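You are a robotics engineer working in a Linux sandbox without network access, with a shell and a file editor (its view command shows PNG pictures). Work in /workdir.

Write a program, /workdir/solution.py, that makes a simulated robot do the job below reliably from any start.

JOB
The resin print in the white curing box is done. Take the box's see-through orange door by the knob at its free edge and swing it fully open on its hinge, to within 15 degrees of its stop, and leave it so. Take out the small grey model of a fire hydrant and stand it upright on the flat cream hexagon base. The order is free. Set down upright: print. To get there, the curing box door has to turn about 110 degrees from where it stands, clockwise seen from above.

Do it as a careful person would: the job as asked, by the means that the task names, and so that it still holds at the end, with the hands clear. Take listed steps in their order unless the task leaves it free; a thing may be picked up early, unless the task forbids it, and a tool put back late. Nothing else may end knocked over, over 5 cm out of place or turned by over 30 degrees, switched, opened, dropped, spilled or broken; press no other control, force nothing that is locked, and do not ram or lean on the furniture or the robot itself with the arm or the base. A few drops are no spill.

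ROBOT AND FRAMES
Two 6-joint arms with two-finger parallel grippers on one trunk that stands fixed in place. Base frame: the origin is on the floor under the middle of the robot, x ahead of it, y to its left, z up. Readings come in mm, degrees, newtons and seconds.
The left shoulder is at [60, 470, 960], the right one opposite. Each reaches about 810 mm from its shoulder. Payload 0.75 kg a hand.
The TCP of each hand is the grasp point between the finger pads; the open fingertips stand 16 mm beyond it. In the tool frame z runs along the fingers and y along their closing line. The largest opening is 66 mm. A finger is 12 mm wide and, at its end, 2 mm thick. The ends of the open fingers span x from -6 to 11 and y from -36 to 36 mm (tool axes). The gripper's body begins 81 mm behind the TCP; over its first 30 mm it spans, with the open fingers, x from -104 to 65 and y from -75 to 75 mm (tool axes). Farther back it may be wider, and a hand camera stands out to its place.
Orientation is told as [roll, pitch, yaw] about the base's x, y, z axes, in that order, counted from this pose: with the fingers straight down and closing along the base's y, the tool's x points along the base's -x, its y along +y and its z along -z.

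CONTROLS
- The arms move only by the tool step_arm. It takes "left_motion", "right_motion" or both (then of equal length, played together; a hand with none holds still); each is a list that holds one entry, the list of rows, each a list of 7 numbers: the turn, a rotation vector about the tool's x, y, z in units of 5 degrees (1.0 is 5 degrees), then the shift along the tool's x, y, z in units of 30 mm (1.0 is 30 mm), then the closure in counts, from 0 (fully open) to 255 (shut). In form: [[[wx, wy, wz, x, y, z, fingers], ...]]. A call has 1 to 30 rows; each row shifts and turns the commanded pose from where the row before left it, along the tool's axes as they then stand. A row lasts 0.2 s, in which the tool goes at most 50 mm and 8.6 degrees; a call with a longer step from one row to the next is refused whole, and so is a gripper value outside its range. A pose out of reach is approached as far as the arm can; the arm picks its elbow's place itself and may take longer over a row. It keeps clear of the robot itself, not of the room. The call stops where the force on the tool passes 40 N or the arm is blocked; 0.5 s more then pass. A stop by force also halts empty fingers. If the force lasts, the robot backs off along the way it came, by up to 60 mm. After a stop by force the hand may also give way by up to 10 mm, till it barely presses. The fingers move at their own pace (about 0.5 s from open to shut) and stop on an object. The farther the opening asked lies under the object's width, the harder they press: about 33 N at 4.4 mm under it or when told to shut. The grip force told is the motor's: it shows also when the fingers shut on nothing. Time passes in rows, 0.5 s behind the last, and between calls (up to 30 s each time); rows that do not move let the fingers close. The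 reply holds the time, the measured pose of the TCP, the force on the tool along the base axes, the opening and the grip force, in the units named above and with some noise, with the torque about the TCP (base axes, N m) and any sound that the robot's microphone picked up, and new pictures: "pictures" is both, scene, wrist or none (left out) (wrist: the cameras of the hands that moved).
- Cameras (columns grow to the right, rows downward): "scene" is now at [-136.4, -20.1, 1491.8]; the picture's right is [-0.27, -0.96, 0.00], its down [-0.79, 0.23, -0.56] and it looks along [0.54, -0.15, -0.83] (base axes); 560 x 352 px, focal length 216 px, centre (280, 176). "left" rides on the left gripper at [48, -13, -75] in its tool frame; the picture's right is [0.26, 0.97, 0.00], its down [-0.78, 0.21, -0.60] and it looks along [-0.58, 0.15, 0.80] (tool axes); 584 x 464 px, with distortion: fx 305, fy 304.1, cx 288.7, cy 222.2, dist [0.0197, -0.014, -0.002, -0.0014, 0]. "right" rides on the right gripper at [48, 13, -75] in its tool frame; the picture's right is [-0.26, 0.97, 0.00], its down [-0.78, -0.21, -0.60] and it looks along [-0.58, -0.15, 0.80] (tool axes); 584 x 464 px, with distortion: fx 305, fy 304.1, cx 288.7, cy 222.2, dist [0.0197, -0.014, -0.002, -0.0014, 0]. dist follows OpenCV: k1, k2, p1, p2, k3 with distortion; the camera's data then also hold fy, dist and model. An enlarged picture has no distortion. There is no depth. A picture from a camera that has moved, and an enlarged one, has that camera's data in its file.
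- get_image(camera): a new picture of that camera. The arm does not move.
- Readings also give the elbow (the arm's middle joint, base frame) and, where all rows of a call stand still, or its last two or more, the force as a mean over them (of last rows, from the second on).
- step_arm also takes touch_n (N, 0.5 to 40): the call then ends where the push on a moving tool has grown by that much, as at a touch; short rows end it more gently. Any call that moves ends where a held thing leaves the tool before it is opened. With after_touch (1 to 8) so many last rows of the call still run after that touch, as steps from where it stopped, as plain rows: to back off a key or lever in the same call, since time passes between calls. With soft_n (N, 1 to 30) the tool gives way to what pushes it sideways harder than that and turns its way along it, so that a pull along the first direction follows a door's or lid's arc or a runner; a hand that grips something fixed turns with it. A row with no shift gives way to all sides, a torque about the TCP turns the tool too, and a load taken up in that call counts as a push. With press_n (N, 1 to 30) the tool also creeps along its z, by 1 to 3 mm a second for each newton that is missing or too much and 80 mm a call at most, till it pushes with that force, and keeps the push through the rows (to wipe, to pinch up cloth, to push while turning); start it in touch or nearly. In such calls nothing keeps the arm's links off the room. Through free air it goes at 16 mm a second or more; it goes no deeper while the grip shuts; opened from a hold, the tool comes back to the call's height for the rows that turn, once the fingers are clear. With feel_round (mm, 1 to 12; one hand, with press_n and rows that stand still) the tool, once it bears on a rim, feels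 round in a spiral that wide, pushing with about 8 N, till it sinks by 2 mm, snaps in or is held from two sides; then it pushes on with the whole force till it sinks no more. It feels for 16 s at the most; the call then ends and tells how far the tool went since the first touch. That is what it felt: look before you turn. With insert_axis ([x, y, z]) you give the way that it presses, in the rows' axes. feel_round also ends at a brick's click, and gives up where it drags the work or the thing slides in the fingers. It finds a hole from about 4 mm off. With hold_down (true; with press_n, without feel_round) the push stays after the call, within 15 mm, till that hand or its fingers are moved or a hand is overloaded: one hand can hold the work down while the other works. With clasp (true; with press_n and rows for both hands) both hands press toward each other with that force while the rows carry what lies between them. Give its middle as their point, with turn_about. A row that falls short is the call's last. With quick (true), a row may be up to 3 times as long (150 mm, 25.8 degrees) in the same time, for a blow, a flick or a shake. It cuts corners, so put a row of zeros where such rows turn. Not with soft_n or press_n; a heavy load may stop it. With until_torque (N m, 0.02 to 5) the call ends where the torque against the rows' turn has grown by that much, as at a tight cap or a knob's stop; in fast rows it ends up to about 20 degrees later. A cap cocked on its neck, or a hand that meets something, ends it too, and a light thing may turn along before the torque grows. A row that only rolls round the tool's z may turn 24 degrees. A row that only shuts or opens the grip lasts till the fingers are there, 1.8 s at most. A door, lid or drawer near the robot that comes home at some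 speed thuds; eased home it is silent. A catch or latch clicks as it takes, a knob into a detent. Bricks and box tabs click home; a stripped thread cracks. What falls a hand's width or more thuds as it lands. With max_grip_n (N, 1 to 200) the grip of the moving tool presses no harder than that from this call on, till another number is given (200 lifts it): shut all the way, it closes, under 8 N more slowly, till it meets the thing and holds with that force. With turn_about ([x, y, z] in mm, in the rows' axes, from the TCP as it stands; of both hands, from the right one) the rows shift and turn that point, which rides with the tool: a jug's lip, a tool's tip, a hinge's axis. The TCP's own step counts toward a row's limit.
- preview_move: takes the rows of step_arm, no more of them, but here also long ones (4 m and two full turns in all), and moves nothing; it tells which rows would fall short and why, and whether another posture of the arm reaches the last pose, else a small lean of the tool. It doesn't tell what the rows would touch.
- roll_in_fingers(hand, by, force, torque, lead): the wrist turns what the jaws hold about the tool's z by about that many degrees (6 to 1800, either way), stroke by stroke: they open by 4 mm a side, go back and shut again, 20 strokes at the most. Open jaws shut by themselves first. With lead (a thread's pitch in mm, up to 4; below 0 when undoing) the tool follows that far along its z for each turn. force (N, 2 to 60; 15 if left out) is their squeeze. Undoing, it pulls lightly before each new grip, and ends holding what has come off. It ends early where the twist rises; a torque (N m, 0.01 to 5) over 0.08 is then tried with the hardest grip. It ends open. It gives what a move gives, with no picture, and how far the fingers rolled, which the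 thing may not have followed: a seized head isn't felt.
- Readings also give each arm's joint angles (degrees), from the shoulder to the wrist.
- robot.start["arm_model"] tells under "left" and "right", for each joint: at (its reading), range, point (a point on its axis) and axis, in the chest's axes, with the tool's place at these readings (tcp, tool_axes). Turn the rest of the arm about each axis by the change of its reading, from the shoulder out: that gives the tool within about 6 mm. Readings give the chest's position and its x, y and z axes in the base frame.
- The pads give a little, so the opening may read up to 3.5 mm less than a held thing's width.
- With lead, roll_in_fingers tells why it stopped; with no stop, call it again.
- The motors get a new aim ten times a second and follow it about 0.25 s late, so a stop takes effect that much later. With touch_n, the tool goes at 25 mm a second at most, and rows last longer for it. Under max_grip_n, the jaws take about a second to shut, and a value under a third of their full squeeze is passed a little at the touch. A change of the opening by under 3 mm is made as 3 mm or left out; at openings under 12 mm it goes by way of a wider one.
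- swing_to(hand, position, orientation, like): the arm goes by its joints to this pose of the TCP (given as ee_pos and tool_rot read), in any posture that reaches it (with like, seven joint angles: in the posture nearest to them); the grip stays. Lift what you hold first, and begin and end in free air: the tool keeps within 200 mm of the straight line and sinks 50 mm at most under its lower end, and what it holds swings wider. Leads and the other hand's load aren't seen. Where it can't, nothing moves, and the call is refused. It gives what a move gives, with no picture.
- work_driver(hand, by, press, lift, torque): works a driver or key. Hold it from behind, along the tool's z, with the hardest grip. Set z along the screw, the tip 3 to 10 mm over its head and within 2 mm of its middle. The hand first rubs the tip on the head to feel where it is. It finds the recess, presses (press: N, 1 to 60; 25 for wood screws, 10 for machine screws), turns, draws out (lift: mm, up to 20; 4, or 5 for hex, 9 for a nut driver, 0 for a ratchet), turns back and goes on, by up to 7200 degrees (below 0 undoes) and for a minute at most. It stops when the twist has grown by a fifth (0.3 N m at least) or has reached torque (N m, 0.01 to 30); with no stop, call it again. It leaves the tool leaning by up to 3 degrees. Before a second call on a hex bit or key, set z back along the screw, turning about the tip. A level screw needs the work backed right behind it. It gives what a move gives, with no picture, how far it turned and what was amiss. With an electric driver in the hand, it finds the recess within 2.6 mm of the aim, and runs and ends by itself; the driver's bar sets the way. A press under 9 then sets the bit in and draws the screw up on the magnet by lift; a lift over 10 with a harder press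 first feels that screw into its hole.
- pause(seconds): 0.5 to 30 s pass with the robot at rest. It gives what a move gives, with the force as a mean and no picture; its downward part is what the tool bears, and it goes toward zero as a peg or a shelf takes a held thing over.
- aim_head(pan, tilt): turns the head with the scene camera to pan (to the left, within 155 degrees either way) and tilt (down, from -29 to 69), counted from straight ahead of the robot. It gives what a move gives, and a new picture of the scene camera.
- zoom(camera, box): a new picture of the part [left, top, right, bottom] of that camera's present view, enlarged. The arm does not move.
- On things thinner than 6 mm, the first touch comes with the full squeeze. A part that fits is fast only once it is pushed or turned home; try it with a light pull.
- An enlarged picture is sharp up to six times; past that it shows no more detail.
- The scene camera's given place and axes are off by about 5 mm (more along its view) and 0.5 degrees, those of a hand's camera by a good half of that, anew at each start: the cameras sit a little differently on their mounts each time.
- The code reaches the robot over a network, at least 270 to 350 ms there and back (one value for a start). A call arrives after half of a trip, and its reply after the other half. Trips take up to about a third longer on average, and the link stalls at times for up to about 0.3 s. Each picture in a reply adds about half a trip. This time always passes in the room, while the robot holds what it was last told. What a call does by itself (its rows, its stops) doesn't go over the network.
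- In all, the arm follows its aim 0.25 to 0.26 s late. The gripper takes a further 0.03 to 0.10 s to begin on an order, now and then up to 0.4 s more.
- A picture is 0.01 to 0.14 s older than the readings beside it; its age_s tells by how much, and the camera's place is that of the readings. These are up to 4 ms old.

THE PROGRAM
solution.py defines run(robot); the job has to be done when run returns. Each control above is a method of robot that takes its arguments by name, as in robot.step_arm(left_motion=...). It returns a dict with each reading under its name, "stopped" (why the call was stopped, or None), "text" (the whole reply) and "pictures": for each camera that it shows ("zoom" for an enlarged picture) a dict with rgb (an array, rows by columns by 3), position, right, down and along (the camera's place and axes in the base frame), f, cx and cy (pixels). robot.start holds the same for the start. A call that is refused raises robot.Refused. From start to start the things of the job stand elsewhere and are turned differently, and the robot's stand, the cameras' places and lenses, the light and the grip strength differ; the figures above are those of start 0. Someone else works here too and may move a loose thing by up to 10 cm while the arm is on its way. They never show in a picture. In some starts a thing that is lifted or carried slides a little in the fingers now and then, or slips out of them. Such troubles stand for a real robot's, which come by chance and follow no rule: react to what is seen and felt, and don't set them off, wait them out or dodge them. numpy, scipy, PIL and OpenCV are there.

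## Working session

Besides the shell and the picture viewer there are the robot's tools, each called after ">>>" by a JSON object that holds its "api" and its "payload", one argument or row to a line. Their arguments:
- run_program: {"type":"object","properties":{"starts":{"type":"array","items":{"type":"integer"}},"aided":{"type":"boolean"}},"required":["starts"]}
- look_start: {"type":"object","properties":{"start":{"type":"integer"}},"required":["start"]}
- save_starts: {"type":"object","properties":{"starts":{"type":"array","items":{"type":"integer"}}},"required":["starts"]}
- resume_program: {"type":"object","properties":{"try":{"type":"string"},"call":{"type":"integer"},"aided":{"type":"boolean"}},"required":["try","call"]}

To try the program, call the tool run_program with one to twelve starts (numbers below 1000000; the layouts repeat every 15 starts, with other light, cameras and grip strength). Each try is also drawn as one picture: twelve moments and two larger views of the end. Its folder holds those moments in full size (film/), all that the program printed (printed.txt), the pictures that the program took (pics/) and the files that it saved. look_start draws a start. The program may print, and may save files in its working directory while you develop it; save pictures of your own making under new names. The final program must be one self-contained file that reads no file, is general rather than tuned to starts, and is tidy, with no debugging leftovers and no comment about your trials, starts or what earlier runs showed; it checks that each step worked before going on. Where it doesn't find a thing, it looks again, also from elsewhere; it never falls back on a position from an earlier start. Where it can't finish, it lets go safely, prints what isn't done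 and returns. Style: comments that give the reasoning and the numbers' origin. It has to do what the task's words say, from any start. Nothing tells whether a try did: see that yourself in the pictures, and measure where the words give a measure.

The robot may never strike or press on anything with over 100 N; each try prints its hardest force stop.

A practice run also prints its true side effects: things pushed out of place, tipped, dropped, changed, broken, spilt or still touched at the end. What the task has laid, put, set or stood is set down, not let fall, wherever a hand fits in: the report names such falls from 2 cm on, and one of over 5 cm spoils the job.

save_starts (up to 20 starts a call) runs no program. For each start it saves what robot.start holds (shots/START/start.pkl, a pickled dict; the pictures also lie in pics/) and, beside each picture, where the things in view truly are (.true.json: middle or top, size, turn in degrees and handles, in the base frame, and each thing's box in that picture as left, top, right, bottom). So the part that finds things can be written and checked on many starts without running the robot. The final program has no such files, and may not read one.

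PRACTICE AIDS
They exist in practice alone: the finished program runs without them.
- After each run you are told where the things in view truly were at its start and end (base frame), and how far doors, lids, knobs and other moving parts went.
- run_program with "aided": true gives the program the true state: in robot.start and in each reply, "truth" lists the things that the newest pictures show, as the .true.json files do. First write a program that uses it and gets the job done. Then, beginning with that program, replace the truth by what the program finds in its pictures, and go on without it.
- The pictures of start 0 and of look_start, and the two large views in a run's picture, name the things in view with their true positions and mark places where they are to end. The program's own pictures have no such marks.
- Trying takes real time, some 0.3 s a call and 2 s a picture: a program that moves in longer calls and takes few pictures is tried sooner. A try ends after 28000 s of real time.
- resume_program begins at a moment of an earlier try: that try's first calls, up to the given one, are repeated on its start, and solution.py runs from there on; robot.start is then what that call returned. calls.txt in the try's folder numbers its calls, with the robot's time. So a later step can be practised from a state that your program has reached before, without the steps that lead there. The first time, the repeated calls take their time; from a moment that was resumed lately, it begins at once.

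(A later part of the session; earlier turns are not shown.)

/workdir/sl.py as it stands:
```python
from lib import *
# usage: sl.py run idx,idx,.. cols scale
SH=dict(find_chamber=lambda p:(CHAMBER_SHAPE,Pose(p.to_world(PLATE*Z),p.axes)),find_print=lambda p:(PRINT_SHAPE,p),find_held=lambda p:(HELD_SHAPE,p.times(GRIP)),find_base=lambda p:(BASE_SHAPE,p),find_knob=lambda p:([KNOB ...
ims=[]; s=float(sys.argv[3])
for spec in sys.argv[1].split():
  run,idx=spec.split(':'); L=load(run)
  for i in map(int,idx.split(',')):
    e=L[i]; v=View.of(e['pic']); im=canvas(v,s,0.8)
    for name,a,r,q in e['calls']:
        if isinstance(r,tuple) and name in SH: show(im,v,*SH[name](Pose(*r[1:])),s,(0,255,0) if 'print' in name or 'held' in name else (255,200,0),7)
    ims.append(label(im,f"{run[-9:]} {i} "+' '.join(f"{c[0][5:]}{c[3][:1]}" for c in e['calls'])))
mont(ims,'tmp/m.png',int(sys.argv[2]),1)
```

```bash
cd /workdir && cat src/c_kin.py src/g_arm.py
```

```text
# ---------------------------------------------------------------------------------------------
# The arm's kinematics, from robot.start["arm_model"]. Joints: waist, shoulder, elbow, forearm
# roll, wrist pitch, wrist roll, all counted as on the right arm.
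# ---------------------------------------------------------------------------------------------
SHOULDER = {"left": np.array([60.0, 470.0, 960.0]), "right": np.array([60.0, -470.0, 960.0])}
JOINT_SIGNS = {"left": np.array([-1, 1, 1, -1, 1, -1]), "right": np.ones(6)}
UPPER_ARM, UPPER_ARM_LEAN, FOREARM, HAND = 305.85, 11.23, 300.0, 199.7
FINGERS_AHEAD = np.array([[0.0, 0, 1], [0, 1, 0], [-1, 0, 0]])  # tool axes, pointing along x
FINGERS_DOWN = np.diag([-1.0, 1, -1])  # tool axes at a reading of [0, 0, 0]
# Plans keep 6 to 10 degrees inside the joints' ranges, which leaves room to correct by sight. The
# elbow stays well bent: on a stretched arm friction alone reads nearly as a 40 N force stop.
JOINTS_LOW = np.array([-165, -95, 38, -165, -96, -165])
JOINTS_HIGH = np.array([165, 64, 168, 165, 117, 165])
WRIST_BEND = 6  # a straighter wrist has to spin its forearm for small turns of the hand
PINCH = -4  # how far a plan may go past these limits where nothing else serves
TRAVEL_HEIGHT = 1270  # a wrist this high keeps the hand, 216 mm long, over a box on a table


def hand_axes(heading, tilt, roll=0.0):
    """Fingers point along heading and tilt down; at roll 0 the hand's camera is underneath."""
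    return turn(Z, heading) @ turn(Y, tilt) @ FINGERS_AHEAD @ turn(Z, roll)


def forward(side, q):
    """The tool's pose, the wrist and the elbow."""
    plane = turn(Z, q[0])
    elbow = SHOULDER[side] + plane @ turn(Y, q[1] + UPPER_ARM_LEAN) @ Z * UPPER_ARM
    forearm = plane @ turn(Y, q[1] + q[2] - 90)
    wrist = elbow + forearm[:, 0] * FOREARM
    axes = forearm @ turn(X, q[3]) @ turn(Y, q[4]) @ turn(X, q[5]) @ FINGERS_AHEAD
    return Pose(wrist + axes[:, 2] * HAND, axes), wrist, elbow


def arm_joints(side, point, beyond=FOREARM):
    """Waist, shoulder and elbow for a point so far beyond the elbow, as a rule the wrist. Out of
    reach, the arm is stretched."""
    w = point - SHOULDER[side]
    d = length(w)
    rise = np.degrees(np.arcsin(w[2] / d))
    upper, fore = (np.degrees(np.arccos(np.clip((a * a + d * d - b * b) / (2 * a * d), -1, 1)))
                   for a, b in ((UPPER_ARM, beyond), (beyond, UPPER_ARM)))
    return np.array([bearing(w), 90 - rise - upper - UPPER_ARM_LEAN, upper + fore + UPPER_ARM_LEAN])


def postures(side, pose):
    """The two sets of joints for a pose: with the wrist bent one way and the other."""
    arm = arm_joints(side, pose.at - pose.axes[:, 2] * HAND)
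    m = (turn(Z, arm[0]) @ turn(Y, arm[1] + arm[2] - 90)).T @ pose.axes @ FINGERS_AHEAD.T
    a, b, c = np.degrees([np.arctan2(m[1, 0], -m[2, 0]), np.arccos(np.clip(m[0, 0], -1, 1)),
                          np.arctan2(m[0, 1], m[0, 2])])
    return np.r_[arm, a, b, c], np.r_[arm, wrap(a + 180), -b, wrap(c + 180)]


def joint_path(side, poses, q):
    """Joints along the poses, going on from q. Like the arm itself, it keeps the wrist bent the
    same way and makes no jump: the rolls may leave their range."""
    path = []
    for pose in poses:
        q = q + wrap(postures(side, pose)[int(q[4] < 0)] - q)
        path.append(q)
    return path


def line(a, b, step=10.0):
    """Poses on the straight way from a to b, without a; a degree counts as 5.5 mm."""
    spin = turn_of(a.axes.T @ b.axes)
    n = int(max(length(b.at - a.at), 5.5 * length(spin)) / step) + 1
    return [Pose(a.at + (b.at - a.at) * k / n, a.axes @ turn_by(spin * k / n))
            for k in range(1, n + 1)]


def joint_line(a, b, step=2.5):
    """The same between two sets of joints; 2.5 degrees are about 25 mm on a long arm."""
    return list(np.linspace(a, b, int(np.abs(b - a).max() / step) + 2)[1:])


def raised(side, q):
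    """The same joints with the wrist lifted to travel height, drawn in as far as that needs."""
    out = forward(side, q)[1] - SHOULDER[side]
    out[:2] *= min(1.0, 450 / length(out[:2]))
    out[2] = TRAVEL_HEIGHT - SHOULDER[side][2]
    return np.r_[arm_joints(side, SHOULDER[side] + out), q[3:]]


def parked(side, q):
    """The same wrist joints with the arm drawn in before its shoulder, out of the head's view."""
    wrist = np.array([280.0, SHOULDER[side][1], TRAVEL_HEIGHT])
    return np.r_[arm_joints(side, wrist), q[3:]]


def joint_room(path):
    """Degrees left to the nearest planning limit along a path. The elbow counts half, as it turns
    twice as far as the shoulder when the arm stretches; a wrist too straight counts more."""
    q = np.array(path)
    bend = np.abs(q[:, 4]).min() - WRIST_BEND
    over_low = (q - JOINTS_LOW) / [1, 1, 2, 1, 1, 1]
    return min(over_low.min(), (JOINTS_HIGH - q).min(), bend, 1.5 * bend)


# ---------------------------------------------------------------------------------------------
# Clearance between the arm and the things.
# ---------------------------------------------------------------------------------------------
def block_points(block, spacing=10.0):
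    """Points on the faces of a block."""
    ends = np.reshape(block, (3, 2))
    sides = [np.linspace(a, b, int(np.ceil((b - a) / spacing)) + 1) for a, b in ends]
    points = np.array(list(itertools.product(*sides)))
    return points[(points[..., None] == ends).any((1, 2))]


# The open hand in the tool's frame, measured in side views of it. The fingers' ends are kept
# apart, as they have to come close to what they take.
HAND_POINTS = np.concatenate([block_points(block) for block in (
    (-27, 27, 38, 62, -72, -42), (-27, 27, -62, -38, -72, -42),  # roots of the fingers
    (-17, 17, 35, 48, -42, -20), (-17, 17, -48, -35, -42, -20),  # their middles
    (-20, 20, -75, 75, -96, -72),  # rail
    (20, 65, -25, 25, -92, -68),  # hand camera
    (-36, 27, -28, 28, -128, -96),  # motor
    (-85, -36, -22, 22, -134, -104), (-108, -85, -22, 22, -120, -94))])  # mount on the far side
FINGER_ENDS = np.concatenate([block_points((-6, 11, y, y, -10, 16)) for y in (-36, 36)])
# The link before the wrist roll, from the wrist on. Its motor stands out on one side, and whether
# that side is under the box's roof depends on the roll.
LINK_POINTS = np.concatenate([block_points(block) for block in (
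    (-25, 20, -27, 27, -15, 72), (-44, 12, -15, 15, 40, 72))])
# At ten places from the wrist to the elbow, and eight more on to the shoulder.
ARM_RADII = np.array([30, 40] + [45] * 8 + [25] * 8)
# The slab that the arms stand on, and the post that bears the head, with 2 cm to spare.
TRUNK = np.array([(-400, 180, -700, 700, 0, 835), (-250, -100, -60, 60, 0, 1600)])
ORIGIN = Pose(np.zeros(3), np.eye(3))


def obstacles(box, angle, base=None):
    """(frame, blocks) of all that the arm could meet: table, trunk, box, door and base."""
    table = np.array([(-2000, 2000, -2000, 2000, -50, 0)])
    things = [(ORIGIN.shifted(box.at), table), (ORIGIN, TRUNK), (box, BOX_BLOCKS),
              (door_pose(box, angle), DOOR_BLOCKS)]
    return things + ([(base, BASE_BLOCKS)] if base else [])


def distance(points, things, radii=0.0):
    """From the nearest of the points, or of balls round them, to the nearest block."""
    nearest = np.inf
    for frame, blocks in things:
        p = frame.to_local(points)[:, None]
        outside = np.maximum(np.maximum(blocks[:, 0::2] - p, p - blocks[:, 1::2]), 0)
        nearest = min(nearest, (length(outside).min(1) - radii).min())
    return nearest


def clearance(side, path, things, with_ends=True):
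    """The least distance of hand and arm from the things along a path of joints."""
    points = np.r_[HAND_POINTS, FINGER_ENDS] if with_ends else HAND_POINTS
    hand, arm = [], []
    for q in path:
        tool, wrist, elbow = forward(side, q)
        link = Pose(wrist, tool.axes @ turn(Z, -q[5]))
        hand += [tool.to_world(points), link.to_world(LINK_POINTS)]
        arm += [np.linspace(wrist, elbow, 10), np.linspace(elbow, SHOULDER[side], 10)[1:-1]]
    return min(distance(np.concatenate(hand), things),
               distance(np.concatenate(arm), things, np.tile(ARM_RADII, len(path))))


def way_up(side, q):
    """Sparse joints from q to the parked posture, for checking the way that Arm.park takes."""
    high = raised(side, q)
    return joint_line(q, high) + joint_line(high, parked(side, q), 8)


def way_clear(side, q, things):
    """The shortest retreat from q after which the way up is free, else the one with most room:
    back along the fingers, or at last level towards the shoulder."""
    tool, options = forward(side, q)[0], []
    ends = [tool.backed(back).shifted(up * Z) for back, up in (
        (0, 0), (50, 0), (100, 0), (50, 100), (100, 100), (150, 0), (150, 100))]
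    for end in ends + [tool.shifted(turn(Z, q[0]) @ [-120, 0, 0])]:
        path = joint_path(side, line(tool, end, 20), q)
        if joint_room(path) > min(joint_room([q]), 0) - 5:
            options.append((clearance(side, path[3:] + way_up(side, path[-1]), things), path))
            if options[-1][0] > 25:
                break
    return max(options[::-1], key=lambda option: option[0])[1]

# ---------------------------------------------------------------------------------------------
# Moving.
# ---------------------------------------------------------------------------------------------
STRETCHED = 48  # an elbow angle; the arm is straight at 11
FAST = 44  # a row's length in free air: under the 50 mm and, at 5.5 mm each, 8.6 degrees allowed


def usual_lag(q):
    """Reading less command of each joint after rising (row 0) and after falling (row 1). The
    shoulder's friction and sag grow with the arm's reach; all were measured in free moves."""
    reach = length((forward("right", q)[1] - SHOULDER["right"])[:2])
    return np.array([[-0.2, 0.0015 * reach - 0.9, -0.15, -0.25, -0.1, -0.25],
                     [0.2, 0.0065 * reach - 0.8, 0.8, 0.25, 0.4, 0.25]])


def unhurried(path):
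    """The path without its first joints, in steps that the arm can take: 10 degrees of the
    forearm's roll, and on a stretched arm, where friction reads as 30 N or more and speed adds
    to it, 1.5 degrees of the elbow."""
    for a, b in zip(path, path[1:]):
        elbow = abs(b[2] - a[2]) / 1.5 if min(a[2], b[2]) < STRETCHED else 0
        yield from np.linspace(a, b, int(max(elbow, abs(b[3] - a[3]) / 10)) + 2)[1:]


class Arm:
    """One arm. Friction leaves each joint behind its command, on the side that it came from, by
    up to 3 degrees (3 cm at the tool). That lag is added to the commands and learnt further from
    every free move, which brings the reading to within about 3 mm."""

    def __init__(self, robot, side):
        self.robot, self.side, self.reply = robot, side, robot.start
        self.command = self.tool
        self.closure = 0
        self.extra_lag = np.zeros((2, 6))

    def reading(self, name):
        return np.array(self.reply[f"{self.side}_{name}"], float)

    @property
    def tool(self):
        axes = Rotation.from_euler("xyz", self.reading("tool_rot"), degrees=True).as_matrix()
        return Pose(self.reading("ee_pos"), axes @ FINGERS_DOWN)

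    @property
    def joints(self):
        told = np.delete(self.reading("joint angles"), 2) * JOINT_SIGNS[self.side]
        return joint_path(self.side, [self.tool], told)[0]

    @property
    def lag(self):
        """Reading less command of each joint, cut to what friction and sag can account for."""
        lag = self.joints - joint_path(self.side, [self.command], self.joints)[0]
        limit = np.array([1.5, 4, 3, 0.7, 0.7, 0.7])
        return np.clip(lag, -limit, limit)

    @property
    def holds(self):
        """Knob and print are at least 20 mm wide, and the pads give by 3.5."""
        return bool(self.closure) and self.reading("opening") > 14

    def play(self, rows):
        motion = [np.array(rows, float).tolist()]
        self.reply = self.robot.step_arm(**{f"{self.side}_motion": motion})

    def follow(self, path, row=25.0, free=True, trust=1.0, resumptions=3):
        """Go through these joints in rows of at most so many mm. Free: it touches nothing.
        Trust is the share of a change in lag that is allowed for."""
        q, first_lag, recent = self.joints, self.lag, np.zeros(6)
        commands, aims, lag = [self.command], [q], first_lag
        for goal in unhurried([q, *path]):
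            # A joint that is to move by under 0.2 degrees gets only a part of its lag.
            share = np.minimum(np.abs(goal - q) / 0.2, 1)
            expected = usual_lag(goal) + self.extra_lag
            full_lag = trust * np.where(goal > q, *expected) + (1 - trust) * first_lag
            lag = lag + share * (full_lag - lag)
            commands += line(commands[-1], forward(self.side, goal - lag)[0], row)
            aims += [goal] * (len(commands) - len(aims))
            recent, q = 0.7 * recent + goal - q, goal
        rows = [[*(turn_of(a.axes.T @ b.axes) / 5), *(a.to_local(b.at) / 30), self.closure]
                for a, b in zip(commands, commands[1:] + commands[-1:])]
        for done in range(0, len(rows), 30):  # a call takes 30 rows
            self.play(rows[done:done + 30])
            self.command = commands[min(done + 30, len(commands) - 1)]
            reached = np.argmin(length((np.array(aims) - self.joints) * [1, 1, 1, 0.1, 1, 0.1]))
            if self.reply["stopped"]:
                # After a stop the motors just bear the arm's weight where it is.
                self.command = forward(self.side, self.joints - expected.mean(0))[0]
                # Drawing in a stretched arm, friction alone can trip the force stop; and a thing
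                # that has only slid in the fingers is still held.
                slid = "left the tool" in self.reply["stopped"] and self.holds
                if resumptions and (slid or self.joints[2] < min(STRETCHED, q[2] + 2)):
                    return self.follow(aims[reached:], row, free, trust, resumptions - 1)
                raise Trouble(f"the {self.side} arm {self.reply['stopped']}")
            if "out of reach" in self.reply["text"]:  # such a row ends the call
                self.command = commands[reached]
                if length(forward(self.side, q)[0].at - self.tool.at) > 10:
                    raise Trouble(f"the {self.side} arm fell short")
                return
        if free and trust == 1 and q[2] > STRETCHED:
            self.extra_lag += 0.5 * (self.lag - expected) * [recent > 0.4, recent < -0.4]

    def move(self, *stations, step=12.0, **options):
        """Straight lines through the stations, at step mm a row."""
        poses = [self.tool]
        for station in stations:
            poses += line(poses[-1], station, step)
        self.follow(joint_path(self.side, poses[1:], self.joints), **options)

    def settle(self, pose, within=3.0):
        """A move that is made once more if it ends too far off."""
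        self.move(pose, step=8.0)
        if length(self.tool.at - pose.at) > within:
            self.move(pose, step=8.0)

    def creep_up(self, pose):
        """A small rise, which the shoulder's lag could make threefold: approached from below."""
        for _ in range(6):
            self.move(pose, trust=0.55)
            if self.tool.at[2] > pose.at[2] - 2:
                return

    def grip(self, closure):
        """Shut (255) or open (0) the fingers; gives their opening."""
        self.closure = closure
        self.play([[0, 0, 0, 0, 0, 0, closure]] * 2)
        return float(self.reading("opening"))

    def park(self, things=()):
        """Clear of the things, then up, then home."""
        if np.abs(self.joints - parked(self.side, self.joints)).max() < 3:
            return
        path = way_clear(self.side, self.joints, things)
        high = raised(self.side, path[-1])
        home = parked(self.side, high)
        self.follow(path + joint_line(path[-1], high) + joint_line(high, home, 4), row=FAST)

    def swing(self, q):
        """By the joints: the only way to bend the wrist over to its other side."""
        pose = forward(self.side, q)[0]
        angles = Rotation.from_matrix(pose.axes @ FINGERS_DOWN).as_euler("xyz", degrees=True)
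        self.reply = self.robot.swing_to(
            hand=self.side, position=pose.at.tolist(), orientation=angles.tolist(),
            like=np.insert(q * JOINT_SIGNS[self.side], 2, 0).tolist())
        self.command = pose

    def set_out(self, q, things):
        """From the parked posture to q, the way that it would leave. The wrist is set first, far
        from everything, because swing_to takes a way of its own."""
        path = way_clear(self.side, q, things)[::-1]
        home, high = parked(self.side, path[0]), raised(self.side, path[0])
        try:
            self.swing(home)
        except self.robot.Refused:  # too wide a way; on a straight wrist the rolls make none
            for bent in (self.joints, home):
                self.swing(np.r_[bent[:4], np.copysign(WRIST_BEND, bent[4]), bent[5]])
            self.swing(home)
        if np.abs(self.joints - home).max() > 15:
            raise Trouble(f"the {self.side} arm did not take the planned posture")
        down = joint_line(home, high, 4) + joint_line(high, path[0])
        self.follow(down + path[1:] + [q], row=FAST)

    def go(self, q, things):
        """To q the short way if that is free, else by way of the parked posture."""
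        path = joint_line(self.joints, q)
        if joint_room(path) > -3 and clearance(self.side, path[::2], things) > 20:
            self.follow(path, row=30)
        else:
            self.park(things)
            self.set_out(q, things)
```

```bash
cd /workdir && cat src/d_plan.py src/dev.py
```

```text
# ---------------------------------------------------------------------------------------------
# Planning the door's swing.
# ---------------------------------------------------------------------------------------------
KNOB_STANDOFF = 70.0  # the open fingers come down this far from the knob, and leave so too
Swing = namedtuple("Swing", "side tilt twist goal joints")


def knob_grip(box, angle, tilt, twist):
    """The tool on the knob's head. Its fingers lean by tilt from the knob's axis, and twist turns
    that lean round the axis, so the pads always lie flat on the head's rim."""
    return door_pose(box, angle).times(Pose(KNOB, turn(X, twist) @ hand_axes(0, tilt)))


def door_room(box):
    """The angle up to which the door's lower corner keeps clear of the robot's trunk."""
    corner = [0, DOOR_BLOCKS[0, 2], FLOOR]
    return next((angle for angle in np.arange(DOOR_STOP) if not distance(
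        [door_pose(box, angle).to_world(corner)], [(ORIGIN, TRUNK)])), DOOR_STOP)


def plan_swing(box, start, goal):
    """The hand and grip with the most room to take the door from start to goal, or None."""
    angles = np.linspace(start, goal, int(abs(goal - start) / 6) + 2)
    options = []
    for side, tilt, twist in itertools.product(SHOULDER, (30, 40, 50), range(-90, 91, 15)):
        arc = [knob_grip(box, angle, tilt, twist) for angle in angles]
        way = [arc[0].backed(KNOB_STANDOFF)] + arc + [arc[-1].backed(KNOB_STANDOFF)]
        for q in postures(side, way[0]):
            path = joint_path(side, way, q)
            options.append((joint_room(path), Swing(side, tilt, twist, goal, q), path))
    best, best_room = None, 0.0
    for room, swing, path in sorted(options, key=lambda option: -option[0]):
        if room <= best_room:
            break
        # Holding the knob, the hand keeps its distance from the door; elsewhere it needs room
        # for the 2 cm that it may be off.
        held = min(clearance(swing.side, [q], obstacles(box, angle)[:3], False)
                   for q, angle in zip(path[1:], angles))
        free = min(clearance(swing.side, [q] + way_up(swing.side, q), obstacles(box, angle))
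                   for q, angle in ((path[0], start), (path[-1], goal)))
        room = min(room, held - 12, free - 25)
        if room > best_room:
            best, best_room = swing, room
    return best



# ---------------------------------------------------------------------------------------------
# Planning the print's way. The hand goes in with its camera on top: the other way up it is too
# tall for the chamber. Headings count from the box's x. Plans are scored in room: a millimetre
# of clearance counts as a degree of joint range, and what else matters is weighed against that.
# ---------------------------------------------------------------------------------------------
LIFT = 9.0  # the print's foot goes out this high over the turntable
CARRY = 24.0  # and travels this high over the base's top
SETTING_TILT = 41.0  # at this tilt the mount under the hand stays 2 cm over the table
OUTSIDE = -150.0  # with the TCP at this x of the box, fingers and print are clear of its front
STRIP = -170.0  # the door sweeps the table up to this x free of things; its edge is 5 cm farther
# Where room is scarce, the TCP may stay short of the print's axis, keep towards the middle of the
# box, and rise from the nozzles to the flange: (short, aside, rise).
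CONCESSIONS = ((0, 0, 0), (5, 0, 0), (9, 0, 0), (5, 6, 0), (9, 6, 0), (12, 0, 0), (12, 6, 0),
               (9, 0, 12), (12, 6, 12))


def way_out(box, grip):
    """Stations from the grip to outside: a little up, as the roof may be near; back till the
    fingers would be clear of the standing print; then out, with the hand's wide rail midway
    between the left wall and the catch."""
    inward, left, up = box.axes.T
    near = grip.shifted(LIFT * up - 30 * np.cross(up, grip.axes[:, 1]))
    middle = near.shifted(-25 * inward + (4 - box.to_local(near.backed(84).at)[1]) * left)
    outside = middle.shifted(min(OUTSIDE - box.to_local(middle.at)[0], -10) * inward)
    return [grip, grip.shifted(4 * up), near, middle, outside]


def through(stations, step):
    """Poses on straight lines through the stations, with the first."""
    return stations[:1] + [pose for leg in zip(stations, stations[1:]) for pose in line(*leg, step)]


def roomiest(side, options, things):
    """Of options (merit, joints along a path, result), the result that is best by its merit and
    its room; None if none gets through."""
    ranked = [(merit + min(joint_room(path), 8), path, result)
              for merit, path, result in options if joint_room(path) > PINCH]
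    best, best_score = None, -np.inf
    for score, path, result in sorted(ranked, key=lambda option: -option[0]):
        if score + 12 <= best_score:
            break
        room = min(clearance(side, path, things), 12)
        if room > 0 and score + room > best_score:
            best, best_score = result, score + room
    return best


def plan_view(side, poses, things):
    """Joints for the first of these poses that has ample room, else for the one with most, or None.
    The things may be 2 cm off; the last 8 degrees lead to the ends of the wrist's range."""
    best, best_room = None, -8.0
    for q in [q for pose in poses for q in postures(side, pose)]:
        room = min(joint_room([q]), 15)
        if room > best_room:
            room = min(room, clearance(side, [q] + way_up(side, q), things) - 25)
            if room > best_room:
                best, best_room = q, room
    return best


def peek_poses(box, left):
    """For a look at the whole turntable from under the roof's edge, 10 cm outside."""
    return [box.times(Pose(np.array([-205.0, left, 225]), hand_axes(heading - left / 4, 28, 180)))
            for heading in (-2, 6, -10, 14, -18, -26)]


def overlook_poses(side, spot):
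    """For a look down on a spot of the table, which then lies just beyond the fingertips: from
    the shoulder's side first, then from all round."""
    headings = bearing(spot - SHOULDER[side]) + np.arange(-30, 330, 15)
    return [Pose(spot + turn(Z, heading) @ [-90, 0, 170], hand_axes(heading, 45, 180))
            for heading in headings]


def plan_reach(side, box, angle, foot):
    """(the tool's pose in the print's frame, the joints outside) for the grip with the most room on
    the way to it; None if all are too tight."""
    def worth(room):  # the first 5 mm are about the hand's error; beyond 12 there is no gain
        return min(room, 12) + min(room, 5)

    things = obstacles(box, angle)
    to_middle = -np.sign(box.to_local(foot.at)[1]) * Y
    options = []
    for heading, tilt, (short, aside, rise) in itertools.product(
            range(-39, 40, 3), range(21, 46, 3), CONCESSIONS):
        # Best is a full, square grip at a tilt at which the print can be set down level.
        place = GRIP.at + aside * to_middle + rise * Z
        grip = Pose(place, hand_axes(heading, tilt, 180)).backed(short)
        merit = -(abs(heading) / 20 + max(SETTING_TILT - tilt, 0) / 4
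                  + short ** 2 / 25 + aside / 2 + rise)
        room = distance(foot.times(grip).to_world(HAND_POINTS), things)
        if room > 0:
            options.append((worth(room) + merit, merit, grip))
    best, best_score = None, -np.inf
    for bound, merit, grip in sorted(options, key=lambda option: -option[0]):
        if bound <= best_score:
            break
        poses = through(way_out(box, foot.times(grip)), 15)[::-1]
        path = max((joint_path(side, poses, q) for q in postures(side, poses[0])), key=joint_room)
        cramp = max(5 - joint_room(path), 0)
        if joint_room(path) > PINCH and bound - cramp > best_score:
            room = clearance(side, path, things)
            if room > 0 and worth(room) + merit - cramp > best_score:
                best, best_score = (grip, path[0]), worth(room) + merit - cramp
    return best


def choose_taker(box, angle):
    """The door swings to the left, so the right hand has the freer way in. The left one serves
    where that does not get to the front of the turntable."""
    front = box.times(Pose(np.array([-PLATE_RADIUS / 2, 0, PLATE]), np.eye(3)))
    return "right" if plan_reach("right", box, angle, front) else "left"


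def within_reach(side, pose):
    """The pose, drawn level towards the shoulder till that joint is a degree inside its range.
    Beyond, the robot would change the command without telling."""
    inward = (SHOULDER[side] - pose.at) * [1, 1, 0]
    for by in range(30):
        nearer = pose.shifted(inward * by / length(inward))
        _, shoulder, elbow = postures(side, nearer)[0][:3]
        if shoulder < 68.5 and elbow > 28:
            break
    return nearer


def hand_tilt(held):
    """How far the fingers point down when the print, with the pose held in them, is upright."""
    return np.degrees(np.arcsin(-held.axes[2, 2]))


def can_stand(held):
    """With the camera on top, and leaning less than the 35 degrees at which it would tip over."""
    return held.axes[0, 2] > 0 and hand_tilt(held) > SETTING_TILT - 26


def resting_pose(spot, axes, held):
    """The tool, with these axes, when the print just rests on a level surface round a spot."""
    points = held.to_world(PRINT_POINTS) @ axes.T
    middle = axes @ held.to_world(0 * Z if stands(Pose(spot, axes).times(held)) else GRIP.at)
    return Pose(spot - [*middle[:2], points[:, 2].min()], axes)


def setting_pose(ground, held, heading, tilt=SETTING_TILT):
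    """The tool, tilted by at least so much, when the print stands at the origin of ground, if need
    be on its foot's rim."""
    lean = max(tilt - hand_tilt(held), 0)
    axes = turn(Z, heading) @ turn(Y, lean) @ turn(Z, -bearing(held.axes[2])) @ held.axes.T
    return ground.times(resting_pose(np.zeros(3), axes, held))


def setting_attitudes(side, box, top, held, things):
    """(heading, tilt, cost) at which the arm has room to set the print down. A steeper hand lifts
    the forearm over the box, but leans the print, by 21 degrees at most. The hand never comes
    from the back of the table, which is crowded."""
    least = max(SETTING_TILT, hand_tilt(held))
    for tilt, heading in itertools.product(
            [SETTING_TILT, *np.arange(least + 7, hand_tilt(held) + 21.5, 7)],
            bearing(box.axes[:, 0]) + np.arange(-85, 86, 10)):
        if any(joint_room([q]) > PINCH and clearance(side, [q], things) - 12 > PINCH
               for q in postures(side, setting_pose(top, held, heading, tilt))):
            yield heading, tilt, 4 + (tilt - least) / 3 if tilt > least else 0


def plan_carry(side, box, angle, top, held, q):
    """((heading, tilt), joints along the way) from q to 70 mm short of the base's top or beside it,
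    where the print does not hide it from the hand's camera; or None. In case it slips, the print
    travels low, and near the box rather than near the table's edge."""
    start, inward = forward(side, q)[0], box.axes[:, 0]
    things = obstacles(box, angle)[1:]  # the height over the table is given by the base
    sink = (top.at[2] + CARRY - start.to_world(held.at)[2]) * Z
    cramp = max(-joint_room([q]), 0)  # the first steps need be no roomier than the start
    best, best_score = None, -np.inf
    for (heading, tilt, cost), early, aside, (wide, round_corner) in itertools.product(
            setting_attitudes(side, box, top, held, things), (0, 0.5), (0, -30, 30, -60),
            ((0, False), (25, False), (0, True))):
        end = setting_pose(top, held, heading, tilt)
        hover = end.shifted(CARRY * Z - 70 * turn(Z, heading + aside) @ X)
        # A base beside the box is reached by way of a place in front of the box's corner.
        depth = round_corner * max((hover.at - start.at) @ inward, 0)
        corner = hover.shifted(-(wide + depth) * inward)
        swing = wrap(bearing(start.axes[:, 2]) - heading)
        cost += early + wide / 15 + 2 * round_corner + abs(swing) / 50 + abs(aside) / 30
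        cost += max(STRIP - box.to_local(corner.to_world(held.at))[0], 0) / 4
        if 15 - cost <= best_score:
            continue
        # Early is the share of its turn that the hand makes while it sinks.
        low = Pose(start.at + sink - wide * inward, turn(Z, swing * (1 - early)) @ hover.axes)
        way = joint_path(side, through([start, low, corner, hover], 20)[1:], q)
        setting = through([hover, end.shifted(CARRY * Z), end, end.backed(60)], 30)
        rest = joint_path(side, setting, way[-1])
        room = min(joint_room(way[:4]) + cramp, joint_room((way + rest)[4:]), 15)
        if room > PINCH and room - cost > best_score:
            feet = [forward(side, joints)[0].to_world(held.at) for joints in way + rest[:4]]
            room = min(room, clearance(side, way[2::2] + rest, things) - 12,
                       distance(feet, things) - 35)
            if room > PINCH and room - cost > best_score:
                best, best_score = ((heading, tilt), way), room - cost
    return best


def plan_bend_over(side, q, held, things):
    """(joints along the way to a nearly straight wrist, joints with it bent the other way), or
    None. With the camera on top the two rolls add up to half a turn, so their ranges leave the hand
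    no way from one side of the forearm's line to the other but through that line."""
    roll = (q[3] + q[5]) / 2  # a quarter turn each: the wrist bends sideways
    for back in (20, 50):
        arm = arm_joints(side, forward(side, q)[0].backed(back).at, FOREARM + HAND)
        near, far = (np.r_[arm, roll, bend * np.sign(q[4]), roll] for bend in (10, -10))
        way = joint_line(q, near)
        path = way + joint_line(near, far)
        load = [forward(side, joints)[0].times(held).to_world(GRIP.at) for joints in path]
        room = min(clearance(side, path, things), distance(load, things, PRINT_REACH))
        if room > 8 and joint_room([far]) > 0:
            return way, far
    return None


# ---------------------------------------------------------------------------------------------
# Planning for a print that has slipped out onto the table. Lying, it can be stood up only from a
# grip that comes from its head's side; where the arm can't come from there, it is turned first.
# ---------------------------------------------------------------------------------------------
PICK_STANDOFF = 90.0


def plan_pick(side, foot, things):
    """(grip, joints at the standoff), or None. The TCP stays 8 mm short of the print's axis,
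    which keeps the fingertips 4 mm over the table."""
    middle = foot.to_world(GRIP.at)
    along = bearing(middle - SHOULDER[side] if stands(foot) else -foot.axes[:, 2])
    options = []
    for skew, tilt, roll in itertools.product(
            range(-180, 180, 5 if stands(foot) else 10), (45, 60, 75, 88), (180, 0)):
        if stands(foot):
            merit = -abs(skew) / 15 - tilt / 8 if roll and tilt <= 60 else None
        elif tilt <= 60 and not roll and abs(skew) <= 30:  # fit to stand it up
            merit = 60 - tilt / 3 - abs(skew) / 3
        else:  # a steep hand whose roll is mid-range can turn the print farthest
            merit = tilt / 3 - roll / 60 - min(abs(skew), 180 - abs(skew)) / 4
        if merit is not None:
            grip = Pose(middle, hand_axes(along + skew, tilt, roll)).backed(8)
            poses = through([grip.backed(PICK_STANDOFF), grip], 30)
            options += [(merit, way_up(side, q)[::2] + joint_path(side, poses, q), (grip, q))
                        for q in postures(side, poses[0])]
    return roomiest(side, options, things[1:])


def plan_aside(side, box, held, q, things):
    """(resting pose, joints along the way to 35 mm over it) on a free spot in front of the box, or
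    None. There the print is upright if the grip allows. Else its foot points the way that the hand
    can come: away from the shoulder, but from the table's front."""
    start = forward(side, q)[0]
    margin = min(PRINT_REACH + 1, distance([start.at], things) - 2)
    options = []
    for upright, left, heading in itertools.product(
            {False, can_stand(held)}, (-20, -70, -120), range(-180, 180, 15)):
        # A lying print goes farther from the box, where a steep hand has room over it.
        spot = box.to_world([STRIP + 15 if upright else STRIP - 5, left, 0])
        outward = bearing(box.axes[:, 0])
        outward += np.clip(wrap(bearing(spot - SHOULDER[side]) - outward), -50, 50)
        if distance([spot], things[1:]) <= 45:
            continue
        if upright:
            end = setting_pose(Pose(spot, np.eye(3)), held, outward + heading)
            merit = 60 - abs(heading) / 15
        else:
            end = resting_pose(spot, turn(Z, heading) @ start.axes, held)
            merit = -abs(wrap(bearing(-end.times(held).axes[:, 2]) - outward)) / 4
        for goal in postures(side, end.shifted(35 * Z)):
            way = joint_line(q, goal, 4)
            places = np.array([forward(side, joints)[0].at for joints in way])
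            if distance(places, things) > margin:
                detour = length(np.diff(places, axis=0)).sum() / 40
                path = way[::2] + joint_path(side, [end], goal)
                options.append((merit - detour, path, (end, way)))
    return roomiest(side, options, things[1:])

# ======================= development only =======================
import pickle, traceback, sys, time
np.set_printoptions(precision=1, suppress=True, linewidth=200)
LOG=[]; TRUTH={}; LAST={}; Q=[]; NC=[0]
def P(*a): OUT.write(' '.join(map(str,a))+'\n'); OUT.flush()
OUT=open('dev.txt','w')
class Rec:
    def __init__(s,robot):
        s._r=robot; s.start=robot.start; s.Refused=robot.Refused; s._note(robot.start)
    def _note(s,r):
        for o in r.get('truth',[]) or []:
            old=TRUTH.get(o['name']); TRUTH[o['name']]=o
            if 'curing box' in TRUTH and o['name'] in ('curing box','bare hexagon base') or 'hydrant' in o['name']:
                if old is None or length(np.subtract(old['centre'],o['centre']))>3 or old.get('tilt')!=o.get('tilt'):
                    b=TRUTH.get('curing box'); loc=b and Pose(np.array([*b['centre'][:2],760.]),turn(Z,b['yaw'])).to_local(o['centre'])
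                    P('   TRUE',o['name'][:12],o['centre'],loc,'tilt',o.get('tilt'),'yaw',o.get('yaw'))
    def __getattr__(s,name):
        f=getattr(s._r,name)
        def g(**kw):
            r=f(**kw); s._note(r); NC[0]+=1
            if name=='zoom':
                LOG.append(dict(tag=sys._getframe(2).f_code.co_name,n=NC[0],cam=kw['camera'],pic=dict(r['pictures']['zoom']),truth=dict(TRUTH),now=r.get('truth'),arms=dict(LAST),calls=[]))
            elif 'time_s' in r: LAST.update({k:v for k,v in r.items() if k not in('pictures','truth','text')})
            if r.get('stopped'): P('   STOPPED',name,r['stopped'])
            for l in r['text'].splitlines():
                if name in('step_arm','swing_to','pause') and ('reach' in l or not l.startswith(('left','right','time_s','chest','head','stop'))): P('   TEXT',l[:200])
            return r
        return g
_follow=Arm.follow
def follow(self,path,*a,**kw):
    try: _follow(self,path,*a,**kw)
    finally:
        g=forward(self.side,path[-1])[0]
        P(f"  {self.side[0]} #{NC[0]} t={self.reply['time_s']}",self.tool.at,'err',self.tool.at-g.at,turn_of(self.tool.axes@g.axes.T),'F',np.round(self.reading('wrist_force')).astype(int),'q',np.round(self.joints).astype(int),'op',self.reading('opening'))
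Arm.follow=follow
_swing=Arm.swing
def swing(self,q):
    q0=self.joints
    try: _swing(self,q)
    except Exception as e: P('   REFUSED',e); raise
    finally: P('  swing',self.side,np.round(q0),np.round(q),np.round(self.joints))
Arm.swing=swing
_best_of=best_of
def best_of(fits,least):
    fits=list(fits); Q[:]=sorted([round(float(f.quality),2) for f in fits])[::-1][:3]; return _best_of(fits,least)
def plain(x): return ('pose',x.at,x.axes) if isinstance(x,Pose) else x
def traced(name):
    f=globals()[name]
    def g(view,*a):
        r=f(view,*a); LOG[-1]['calls'].append((name,[plain(x) for x in a],plain(r),list(Q)))
        g0=a[0]
        if not isinstance(r,Pose): d=r
        elif isinstance(g0,Pose): d=f"{r.at} moved {r.at-g0.at} {turn_of(r.axes@g0.axes.T)}"
        else: d=f"{r.at} moved {r.at-g0} up {np.degrees(r.axes[:2,2])}"
        if isinstance(r,Pose) and 'loose' in name: d+=f" centre {r.to_world(28*Z)} axis {r.axes[:,2]*100}"
        P(f'[{len(LOG)-1}]',name,Q,d); return r
    globals()[name]=g
for n in [n for n in list(globals()) if n.startswith(('find_','refind_'))]: traced(n)
def att(p): z=p.axes[:,2]; return f"{p.at} head {bearing(z):.0f} tilt {-np.degrees(np.arcsin(z[2])):.0f} camtop {p.axes[2,0]>0}"
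def short(name,r,a):
    if not r: return r
    if name=='plan_carry': return r[0]
    if name=='plan_pick': return att(r[0])+f" foot towards {bearing(-a[1].axes[:,2]):.0f} stands {stands(a[1])} q {np.round(r[1])}"
    if name=='plan_aside': return att(r[0])+f" foot towards {bearing(-r[0].times(a[2]).axes[:,2]):.0f} q {np.round(r[1][-1])}"
    if name=='plan_reach': return att(r[0])+f' q {np.round(r[1])}'
    return str(r).split('array')[0][:150]
def shown(name):
    f=globals()[name]
    def g(*a):
        t=time.process_time(); r=f(*a); P(name,short(name,r,a),round(time.process_time()-t,1)); return r
    globals()[name]=g
for n in [n for n in list(globals()) if n.startswith('plan_') and n!='plan_view']: shown(n)
_run=run
_print=print
def print(*a): P('PRINT',*a); _print(*a)
def run(robot):
    try: _run(Rec(robot))
    finally: pickle.dump(LOG,open('log.pkl','wb'))
```

```bash
cd /workdir && grep -E "loose|PRINT|plan_pick|plan_aside" runs/037_start1005/dev.txt | cut -c1-190; echo; grep -E "loose|PRINT|plan_pick|plan_aside" runs/037_start43/dev.txt | cut -c1-190; python sl.py '037_start1005:32,33,38,55,73 037_start43:37,41,55,61' 3 0.8
```

```text
   PRINT forced drop
PRINT Trouble: the print has slipped out.
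[29] find_loose [0.41, 0.4, 0.39] None
[30] find_loose [0.46, 0.43, 0.4] [462.8 -89.1 782. ] moved [-52.8  47.8  30.2] [-24.7  93.3 -49.7] centre [490.  -95.5 781. ] axis [ 97.3 -22.8  -3.4]
[31] refind_loose [0.57, 0.57, 0.57] [462.9 -88.7 782.4] moved [0.1 0.4 0.4] [ 1.2  1.8 -1.1] centre [490.  -95.6 780.4] axis [ 96.7 -24.7  -7. ]
plan_pick [482.9 -97.6 786.2] head 26 tilt 45 camtop False foot towards 166 stands False q [ 50.  23. 116. -91.  17. 109.] 3.3
[32] refind_loose [0.57, 0.57, 0.47] [455.7 -79.9 779.9] moved [-7.2  8.8 -2.5] [ 2.1 -0.9  0.4] centre [482.9 -86.6 778.1] axis [ 96.9 -23.8  -6.3]
[33] refind_loose [0.44, 0.42, 0.41] None
[34] find_loose [0.43, 0.42, 0.4] None
[35] find_loose [0.53, 0.53, 0.5] [ 468.4 -100.2  772.5] moved [83.  -8.  22.9] [-21.2  93.8 -50.7] centre [ 495.3 -107.9  771.8] axis [ 96.1 -27.4  -2.3]
[36] refind_loose [0.6, 0.6, 0.59] [ 468.4 -100.3  773.4] moved [-0.  -0.1  0.9] [-2.1  1.7  0.1] centre [ 495.3 -108.   772.2] axis [ 96.1 -27.3  -4.2]
plan_pick [ 488.2 -109.7  777.9] head 24 tilt 45 camtop False foot towards 164 stands False q [ 49.  23. 117. -97.  17. 115.] 3.7
[37] refind_loose [0.57, 0.56, 0.45] [454.6 -80.2 778.8] moved [-13.8  20.1   5.5] [-0.6  1.5  2.3] centre [481.8 -86.8 777. ] axis [ 97.  -23.5  -6.4]
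[38] refind_loose [0.42, 0.41, 0.41] None
[39] find_loose [0.44, 0.41, 0.41] None
[40] find_loose [0.41, 0.4, 0.4] None
PRINT Trouble: the print is not to be seen.
[48] find_loose [0.31, 0.3, 0.3] None
[49] find_loose [0.43, 0.43, 0.41] None
[50] find_loose [0.46, 0.37, 0.37] [ 543.4 -251.7  759.9] moved [-66.4 -35.7   6.7] [-67.9  59.8  -3.5] centre [ 561.2 -230.1  759.5] axis [63.8 77.  -1.4]
[51] refind_loose [0.37, 0.36, 0.35] None
[52] find_loose [0.51, 0.51, 0.4] [ 468.4 -100.8  773.6] moved [83.5 -9.5 24.9] [-24.4  93.5 -52.6] centre [ 495.3 -108.4  772.5] axis [ 96.2 -27.1  -3.9]
[53] refind_loose [0.61, 0.6, 0.6] [ 468.6 -100.4  773.2] moved [ 0.2  0.3 -0.4] [ 1.8 -0.4 -0.2] centre [ 495.5 -108.1  772. ] axis [ 96.1 -27.4  -4.1]
plan_pick [ 488.4 -109.9  777.8] head 24 tilt 45 camtop False foot towards 164 stands False q [ 49.  23. 116. -97.  17. 115.] 3.5
[54] refind_loose [0.55, 0.55, 0.47] [454.7 -80.4 779.1] moved [-13.8  20.    5.9] [0.3 1.4 2.2] centre [481.9 -87.  777.3] axis [ 96.9 -23.7  -6.6]
[55] refind_loose [0.42, 0.41, 0.38] None
[56] find_loose [0.42, 0.38, 0.38] None
[57] find_loose [0.5, 0.49, 0.47] [ 550.9 -331.9  810.7] moved [-23.3 -80.7  57.4] [-90.1 -82.8 131.8] centre [ 531.7 -352.1  812.9] axis [-68.7 -72.2   7.8]
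[58] refind_loose [0.38, 0.38, 0.36] None
PRINT Trouble: the print is not to be seen.
[66] find_loose [0.37, 0.31, 0.31] None
[67] find_loose [0.43, 0.41, 0.4] None
[68] find_loose [0.46, 0.44, 0.39] [ 541.9 -250.5  763. ] moved [-68.6 -33.3   9.1] [-67.9  61.5  -3.7] centre [ 560.  -229.2  762.3] axis [64.5 76.4 -2.4]
[69] refind_loose [0.36, 0.34, 0.33] None
[70] find_loose [0.49, 0.41, 0.4] [ 468.6 -100.9  773.1] moved [83.1 -8.3 23.5] [-23.7  93.9 -52.8] centre [ 495.5 -108.6  772.2] axis [ 96.1 -27.5  -3.2]
[71] refind_loose [0.62, 0.61, 0.61] [ 468.8 -100.8  773. ] moved [ 0.2  0.2 -0.1] [0.1 0.7 0.1] centre [ 495.7 -108.4  771.8] axis [ 96.1 -27.3  -4.3]
plan_pick [ 488.6 -110.2  777.5] head 24 tilt 45 camtop False foot towards 164 stands False q [ 49.  23. 117. -97.  17. 115.] 3.1
[72] refind_loose [0.57, 0.56, 0.47] [454.5 -80.4 778.8] moved [-14.3  20.4   5.8] [-0.4  1.2  2.2] centre [481.6 -87.  777. ] axis [ 97.  -23.6  -6.1]
[73] refind_loose [0.39, 0.37, 0.37] None
[74] find_loose [0.43, 0.4, 0.39] None
[75] find_loose [0.43, 0.41, 0.39] None
PRINT Trouble: the print is not to be seen.
[83] find_loose [0.35, 0.31, 0.3] None
[84] find_loose [0.43, 0.42, 0.39] None
[85] find_loose [0.44, 0.4, 0.39] None
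[86] find_loose [0.54, 0.53, 0.53] [ 469.1 -101.7  773.5] moved [85.6 -1.5 13.3] [-25.7  90.4 -54.4] centre [ 496.  -109.2  772.4] axis [ 96.2 -27.   -3.9]
[87] refind_loose [0.62, 0.6, 0.59] [ 469.4 -101.1  773.2] moved [ 0.3  0.5 -0.3] [ 1.2 -0.2 -0.3] centre [ 496.3 -108.8  772. ] axis [ 96.1 -27.4  -4.2]
plan_pick [ 490.5 -109.3  779. ] head 14 tilt 60 camtop False foot towards 164 stands False q [ 48.  27.  98. -30.  34.  57.] 3.2
[88] refind_loose [0.55, 0.55, 0.46] [467.2 -84.  782.8] moved [-2.2 17.1  9.7] [-0.5  0.5  1.3] centre [494.2 -91.1 781.5] axis [ 96.6 -25.3  -4.8]
[89] refind_loose [0.55, 0.55, 0.54] [467.2 -84.5 782.2] moved [ 0.  -0.5 -0.6] [-0.6  0.1  0.2] centre [494.3 -91.5 780.9] axis [ 96.7 -25.   -4.7]
[90] refind_loose [0.52, 0.5, 0.44] [465.6 -84.6 781.3] moved [-1.6 -0.1 -1. ] [ 3.1 -0.8 -0.2] centre [492.7 -91.6 780. ] axis [ 96.7 -25.   -4.6]
[91] refind_loose [0.52, 0.52, 0.52] [465.4 -84.7 780.9] moved [-0.2 -0.2 -0.3] [ 1.5 -0.   0.2] centre [492.5 -91.6 779.5] axis [ 96.8 -24.5  -5.2]
plan_aside [ 421.3 -101.5  782.7] head 15 tilt 60 camtop False foot towards 166 q [ 52.  31.  99. -37.  30.  68.] 0.8
[101] find_loose [0.62, 0.61, 0.61] [ 401.9 -111.9  768. ] moved [-19.1 -54.9  18.4] [-36.3  84.9 -41.4] centre [ 429.8 -111.4  768.3] axis [100.    2.    1.1]
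[102] refind_loose [0.64, 0.63, 0.63] [ 401.9 -111.6  766.3] moved [ 0.1  0.4 -1.7] [-3.2  0.2  0.1] centre [ 429.9 -110.9  766.5] axis [100.    2.3   0.7]
plan_pick [ 428.2 -111.   774.4] head -179 tilt 88 camtop False foot towards -179 stands False q [  44.   39.   68.    1.   74. -138.] 0.3
[103] refind_loose [0.68, 0.67, 0.66] [ 401.2 -109.3  774.8] moved [-0.7  2.3  8.5] [-0.6  1.5  0.9] centre [ 429.2 -108.2  774.2] axis [99.9  3.8 -2. ]
[104] refind_loose [0.61, 0.6, 0.6] [ 400.  -108.8  775.9] moved [-1.2  0.5  1.1] [3.2 0.3 0.1] centre [ 428.  -107.6  775.2] axis [99.9  4.1 -2.3]
[105] refind_loose [0.63, 0.62, 0.62] [ 398.3 -108.3  775.5] moved [-1.7  0.4 -0.4] [0.8 0.5 0.2] centre [ 426.3 -107.1  774.6] axis [99.9  4.5 -3.1]
[106] refind_loose [0.67, 0.65, 0.65] [ 396.9 -107.5  775.7] moved [-1.4  0.9  0.2] [-0.8  0.3  0.2] centre [ 424.9 -106.2  774.7] axis [99.8  4.7 -3.7]
plan_aside [429.3 -93.4 769.5] head 24 tilt 88 camtop False foot towards 46 q [46. 44. 72. -1. 63. -0.] 0.5
PRINT Trouble: the right arm stopped in row 7 (right hand): the force on the tool passed its limit at 40 N (the readings are from after the stop); the commanded pose is now the measured one.
[116] find_loose [0.71, 0.7, 0.69] [456.1 -93.1 772. ] moved [ 32.4 -33.4  21.6] [-97.6 -88.3 121.4] centre [ 436.8 -113.3  770. ] axis [-69. -72.  -7.]
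[117] refind_loose [0.74, 0.73, 0.72] [456.1 -93.1 771.5] moved [-0.   0.1 -0.5] [-0.7 -0.6 -0.4] centre [ 436.6 -113.2  769.6] axis [-69.4 -71.7  -6.9]
plan_pick [ 434.1 -115.8  775.4] head 46 tilt 45 camtop False foot towards 46 stands False q [ 42.  17. 129. -15. -12.  12.] 0.4
[118] refind_loose [0.65, 0.64, 0.31] [441.  -69.3 780.9] moved [-15.1  23.7   9.4] [1.2 0.  1.8] centre [422.2 -90.  778.6] axis [-67.  -73.7  -8.4]
[119] refind_loose [0.67, 0.67, 0.66] [444.2 -70.5 782.6] moved [ 3.2 -1.1  1.7] [ 2.   1.4 -0.4] centre [425.2 -90.9 780. ] axis [-67.8 -73.   -9.3]
[120] refind_loose [0.65, 0.65, 0.65] [443.4 -71.6 782.5] moved [-0.9 -1.1 -0.1] [-0.8 -1.2 -0.1] centre [424.4 -92.  779.8] axis [-67.7 -73.   -9.6]
[121] refind_loose [0.62, 0.6, 0.6] [442.9 -71.7 782.4] moved [-0.4 -0.2 -0.1] [-0.1 -0.7  0.2] centre [424.  -92.2 779.5] axis [-67.4 -73.2 -10.4]
plan_aside [443.3 -79.3 780.5] head 60 tilt 41 camtop True foot towards -120 q [  40.   33.  108.  -63.  -17. -132.] 0.7
PRINT The door is open.
PRINT The print stands on the base.

   PRINT forced drop
PRINT Trouble: the print has slipped out.
[36] find_loose [0.3, 0.27, 0.27] None
[37] find_loose [0.43, 0.41, 0.37] None
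[38] find_loose [0.46, 0.41, 0.38] [527.4 463.  793.1] moved [-78.2 130.   24.5] [-82.4  56.7 -66.1] centre [555.1 466.4 791.3] axis [99.  12.3 -6.5]
[39] refind_loose [0.35, 0.33, 0.32] None
[40] find_loose [0.36, 0.36, 0.35] None
[41] find_loose [0.45, 0.44, 0.38] None
[42] find_loose [0.24, 0.24, 0.24] None
PRINT Trouble: the print is not to be seen.
[54] find_loose [0.29, 0.27, 0.27] None
[55] find_loose [0.44, 0.42, 0.41] None
[56] find_loose [0.46, 0.46, 0.42] [526.8 463.  793.3] moved [-79.2 128.8  25.5] [-80.7  56.9 -64.9] centre [554.5 466.4 792. ] axis [99.1 12.4 -4.7]
[57] refind_loose [0.34, 0.3, 0.29] None
[58] find_loose [0.4, 0.34, 0.34] None
[59] find_loose [0.49, 0.46, 0.41] [378.5 245.9 781.2] moved [-72.1   2.1  17. ] [-87.   58.7 -61.2] centre [405.8 250.1 776.9] axis [ 97.7  15.1 -15.3]
[60] refind_loose [0.62, 0.59, 0.58] [378.4 246.1 779.6] moved [-0.1  0.2 -1.5] [-1.4 -0.3 -0.2] centre [405.7 250.1 775.4] axis [ 97.8  14.4 -15.2]
plan_pick [407.8 250.4 782.6] head -172 tilt 60 camtop False foot towards -172 stands False q [-22.  43.  67. -15.  96. 152.] 0.5
[61] refind_loose [0.28, 0.27, 0.27] None
[62] find_loose [0.24, 0.23, 0.21] None
PRINT Trouble: the print is not to be seen.
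[74] find_loose [0.28, 0.28, 0.27] None
[75] find_loose [0.45, 0.4, 0.39] [377.1 242.  778.5] moved [-67.1 -50.6  13.9] [-85.7  59.4 -61.9] centre [404.5 245.9 774.4] axis [ 97.9  14.  -14.7]
[76] refind_loose [0.59, 0.58, 0.58] [376.8 241.6 780.8] moved [-0.3 -0.4  2.3] [ 1.7  1.2 -0.4] centre [404.1 245.5 776.2] axis [ 97.7  13.7 -16.3]
plan_pick [406.1 245.8 783.5] head -172 tilt 60 camtop False foot towards -172 stands False q [-23.  43.  67. -15.  96. 151.] 0.5
[77] refind_loose [0.52, 0.48, 0.45] [398.7 233.6 788.8] moved [21.9 -8.   8. ] [ 2.4  4.8 -4.4] centre [425.8 235.6 782.1] axis [ 96.8   7.2 -24. ]
[78] refind_loose [0.63, 0.56, 0.51] [400.6 235.1 787. ] moved [ 1.9  1.5 -1.8] [ 1.4 -7.7  2.9] centre [428.2 238.6 784. ] axis [ 98.6  12.5 -10.7]
[79] refind_loose [0.61, 0.6, 0.59] [401.5 236.3 787.2] moved [0.9 1.2 0.2] [-0.7 -0.2  0.4] centre [429.1 239.9 784.2] axis [ 98.6  13.1 -10.5]
[80] refind_loose [0.65, 0.63, 0.62] [401.7 237.  786.5] moved [ 0.3  0.7 -0.7] [-0.   0.1  0.2] centre [429.3 240.7 783.5] axis [ 98.5  13.4 -10.7]
plan_aside [413.1 268.8 795.8] head 77 tilt 41 camtop True foot towards -103 q [-47.  40.  89.  39.  85.  41.] 1.0
PRINT The door is open.
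PRINT The print stands on the base.
```

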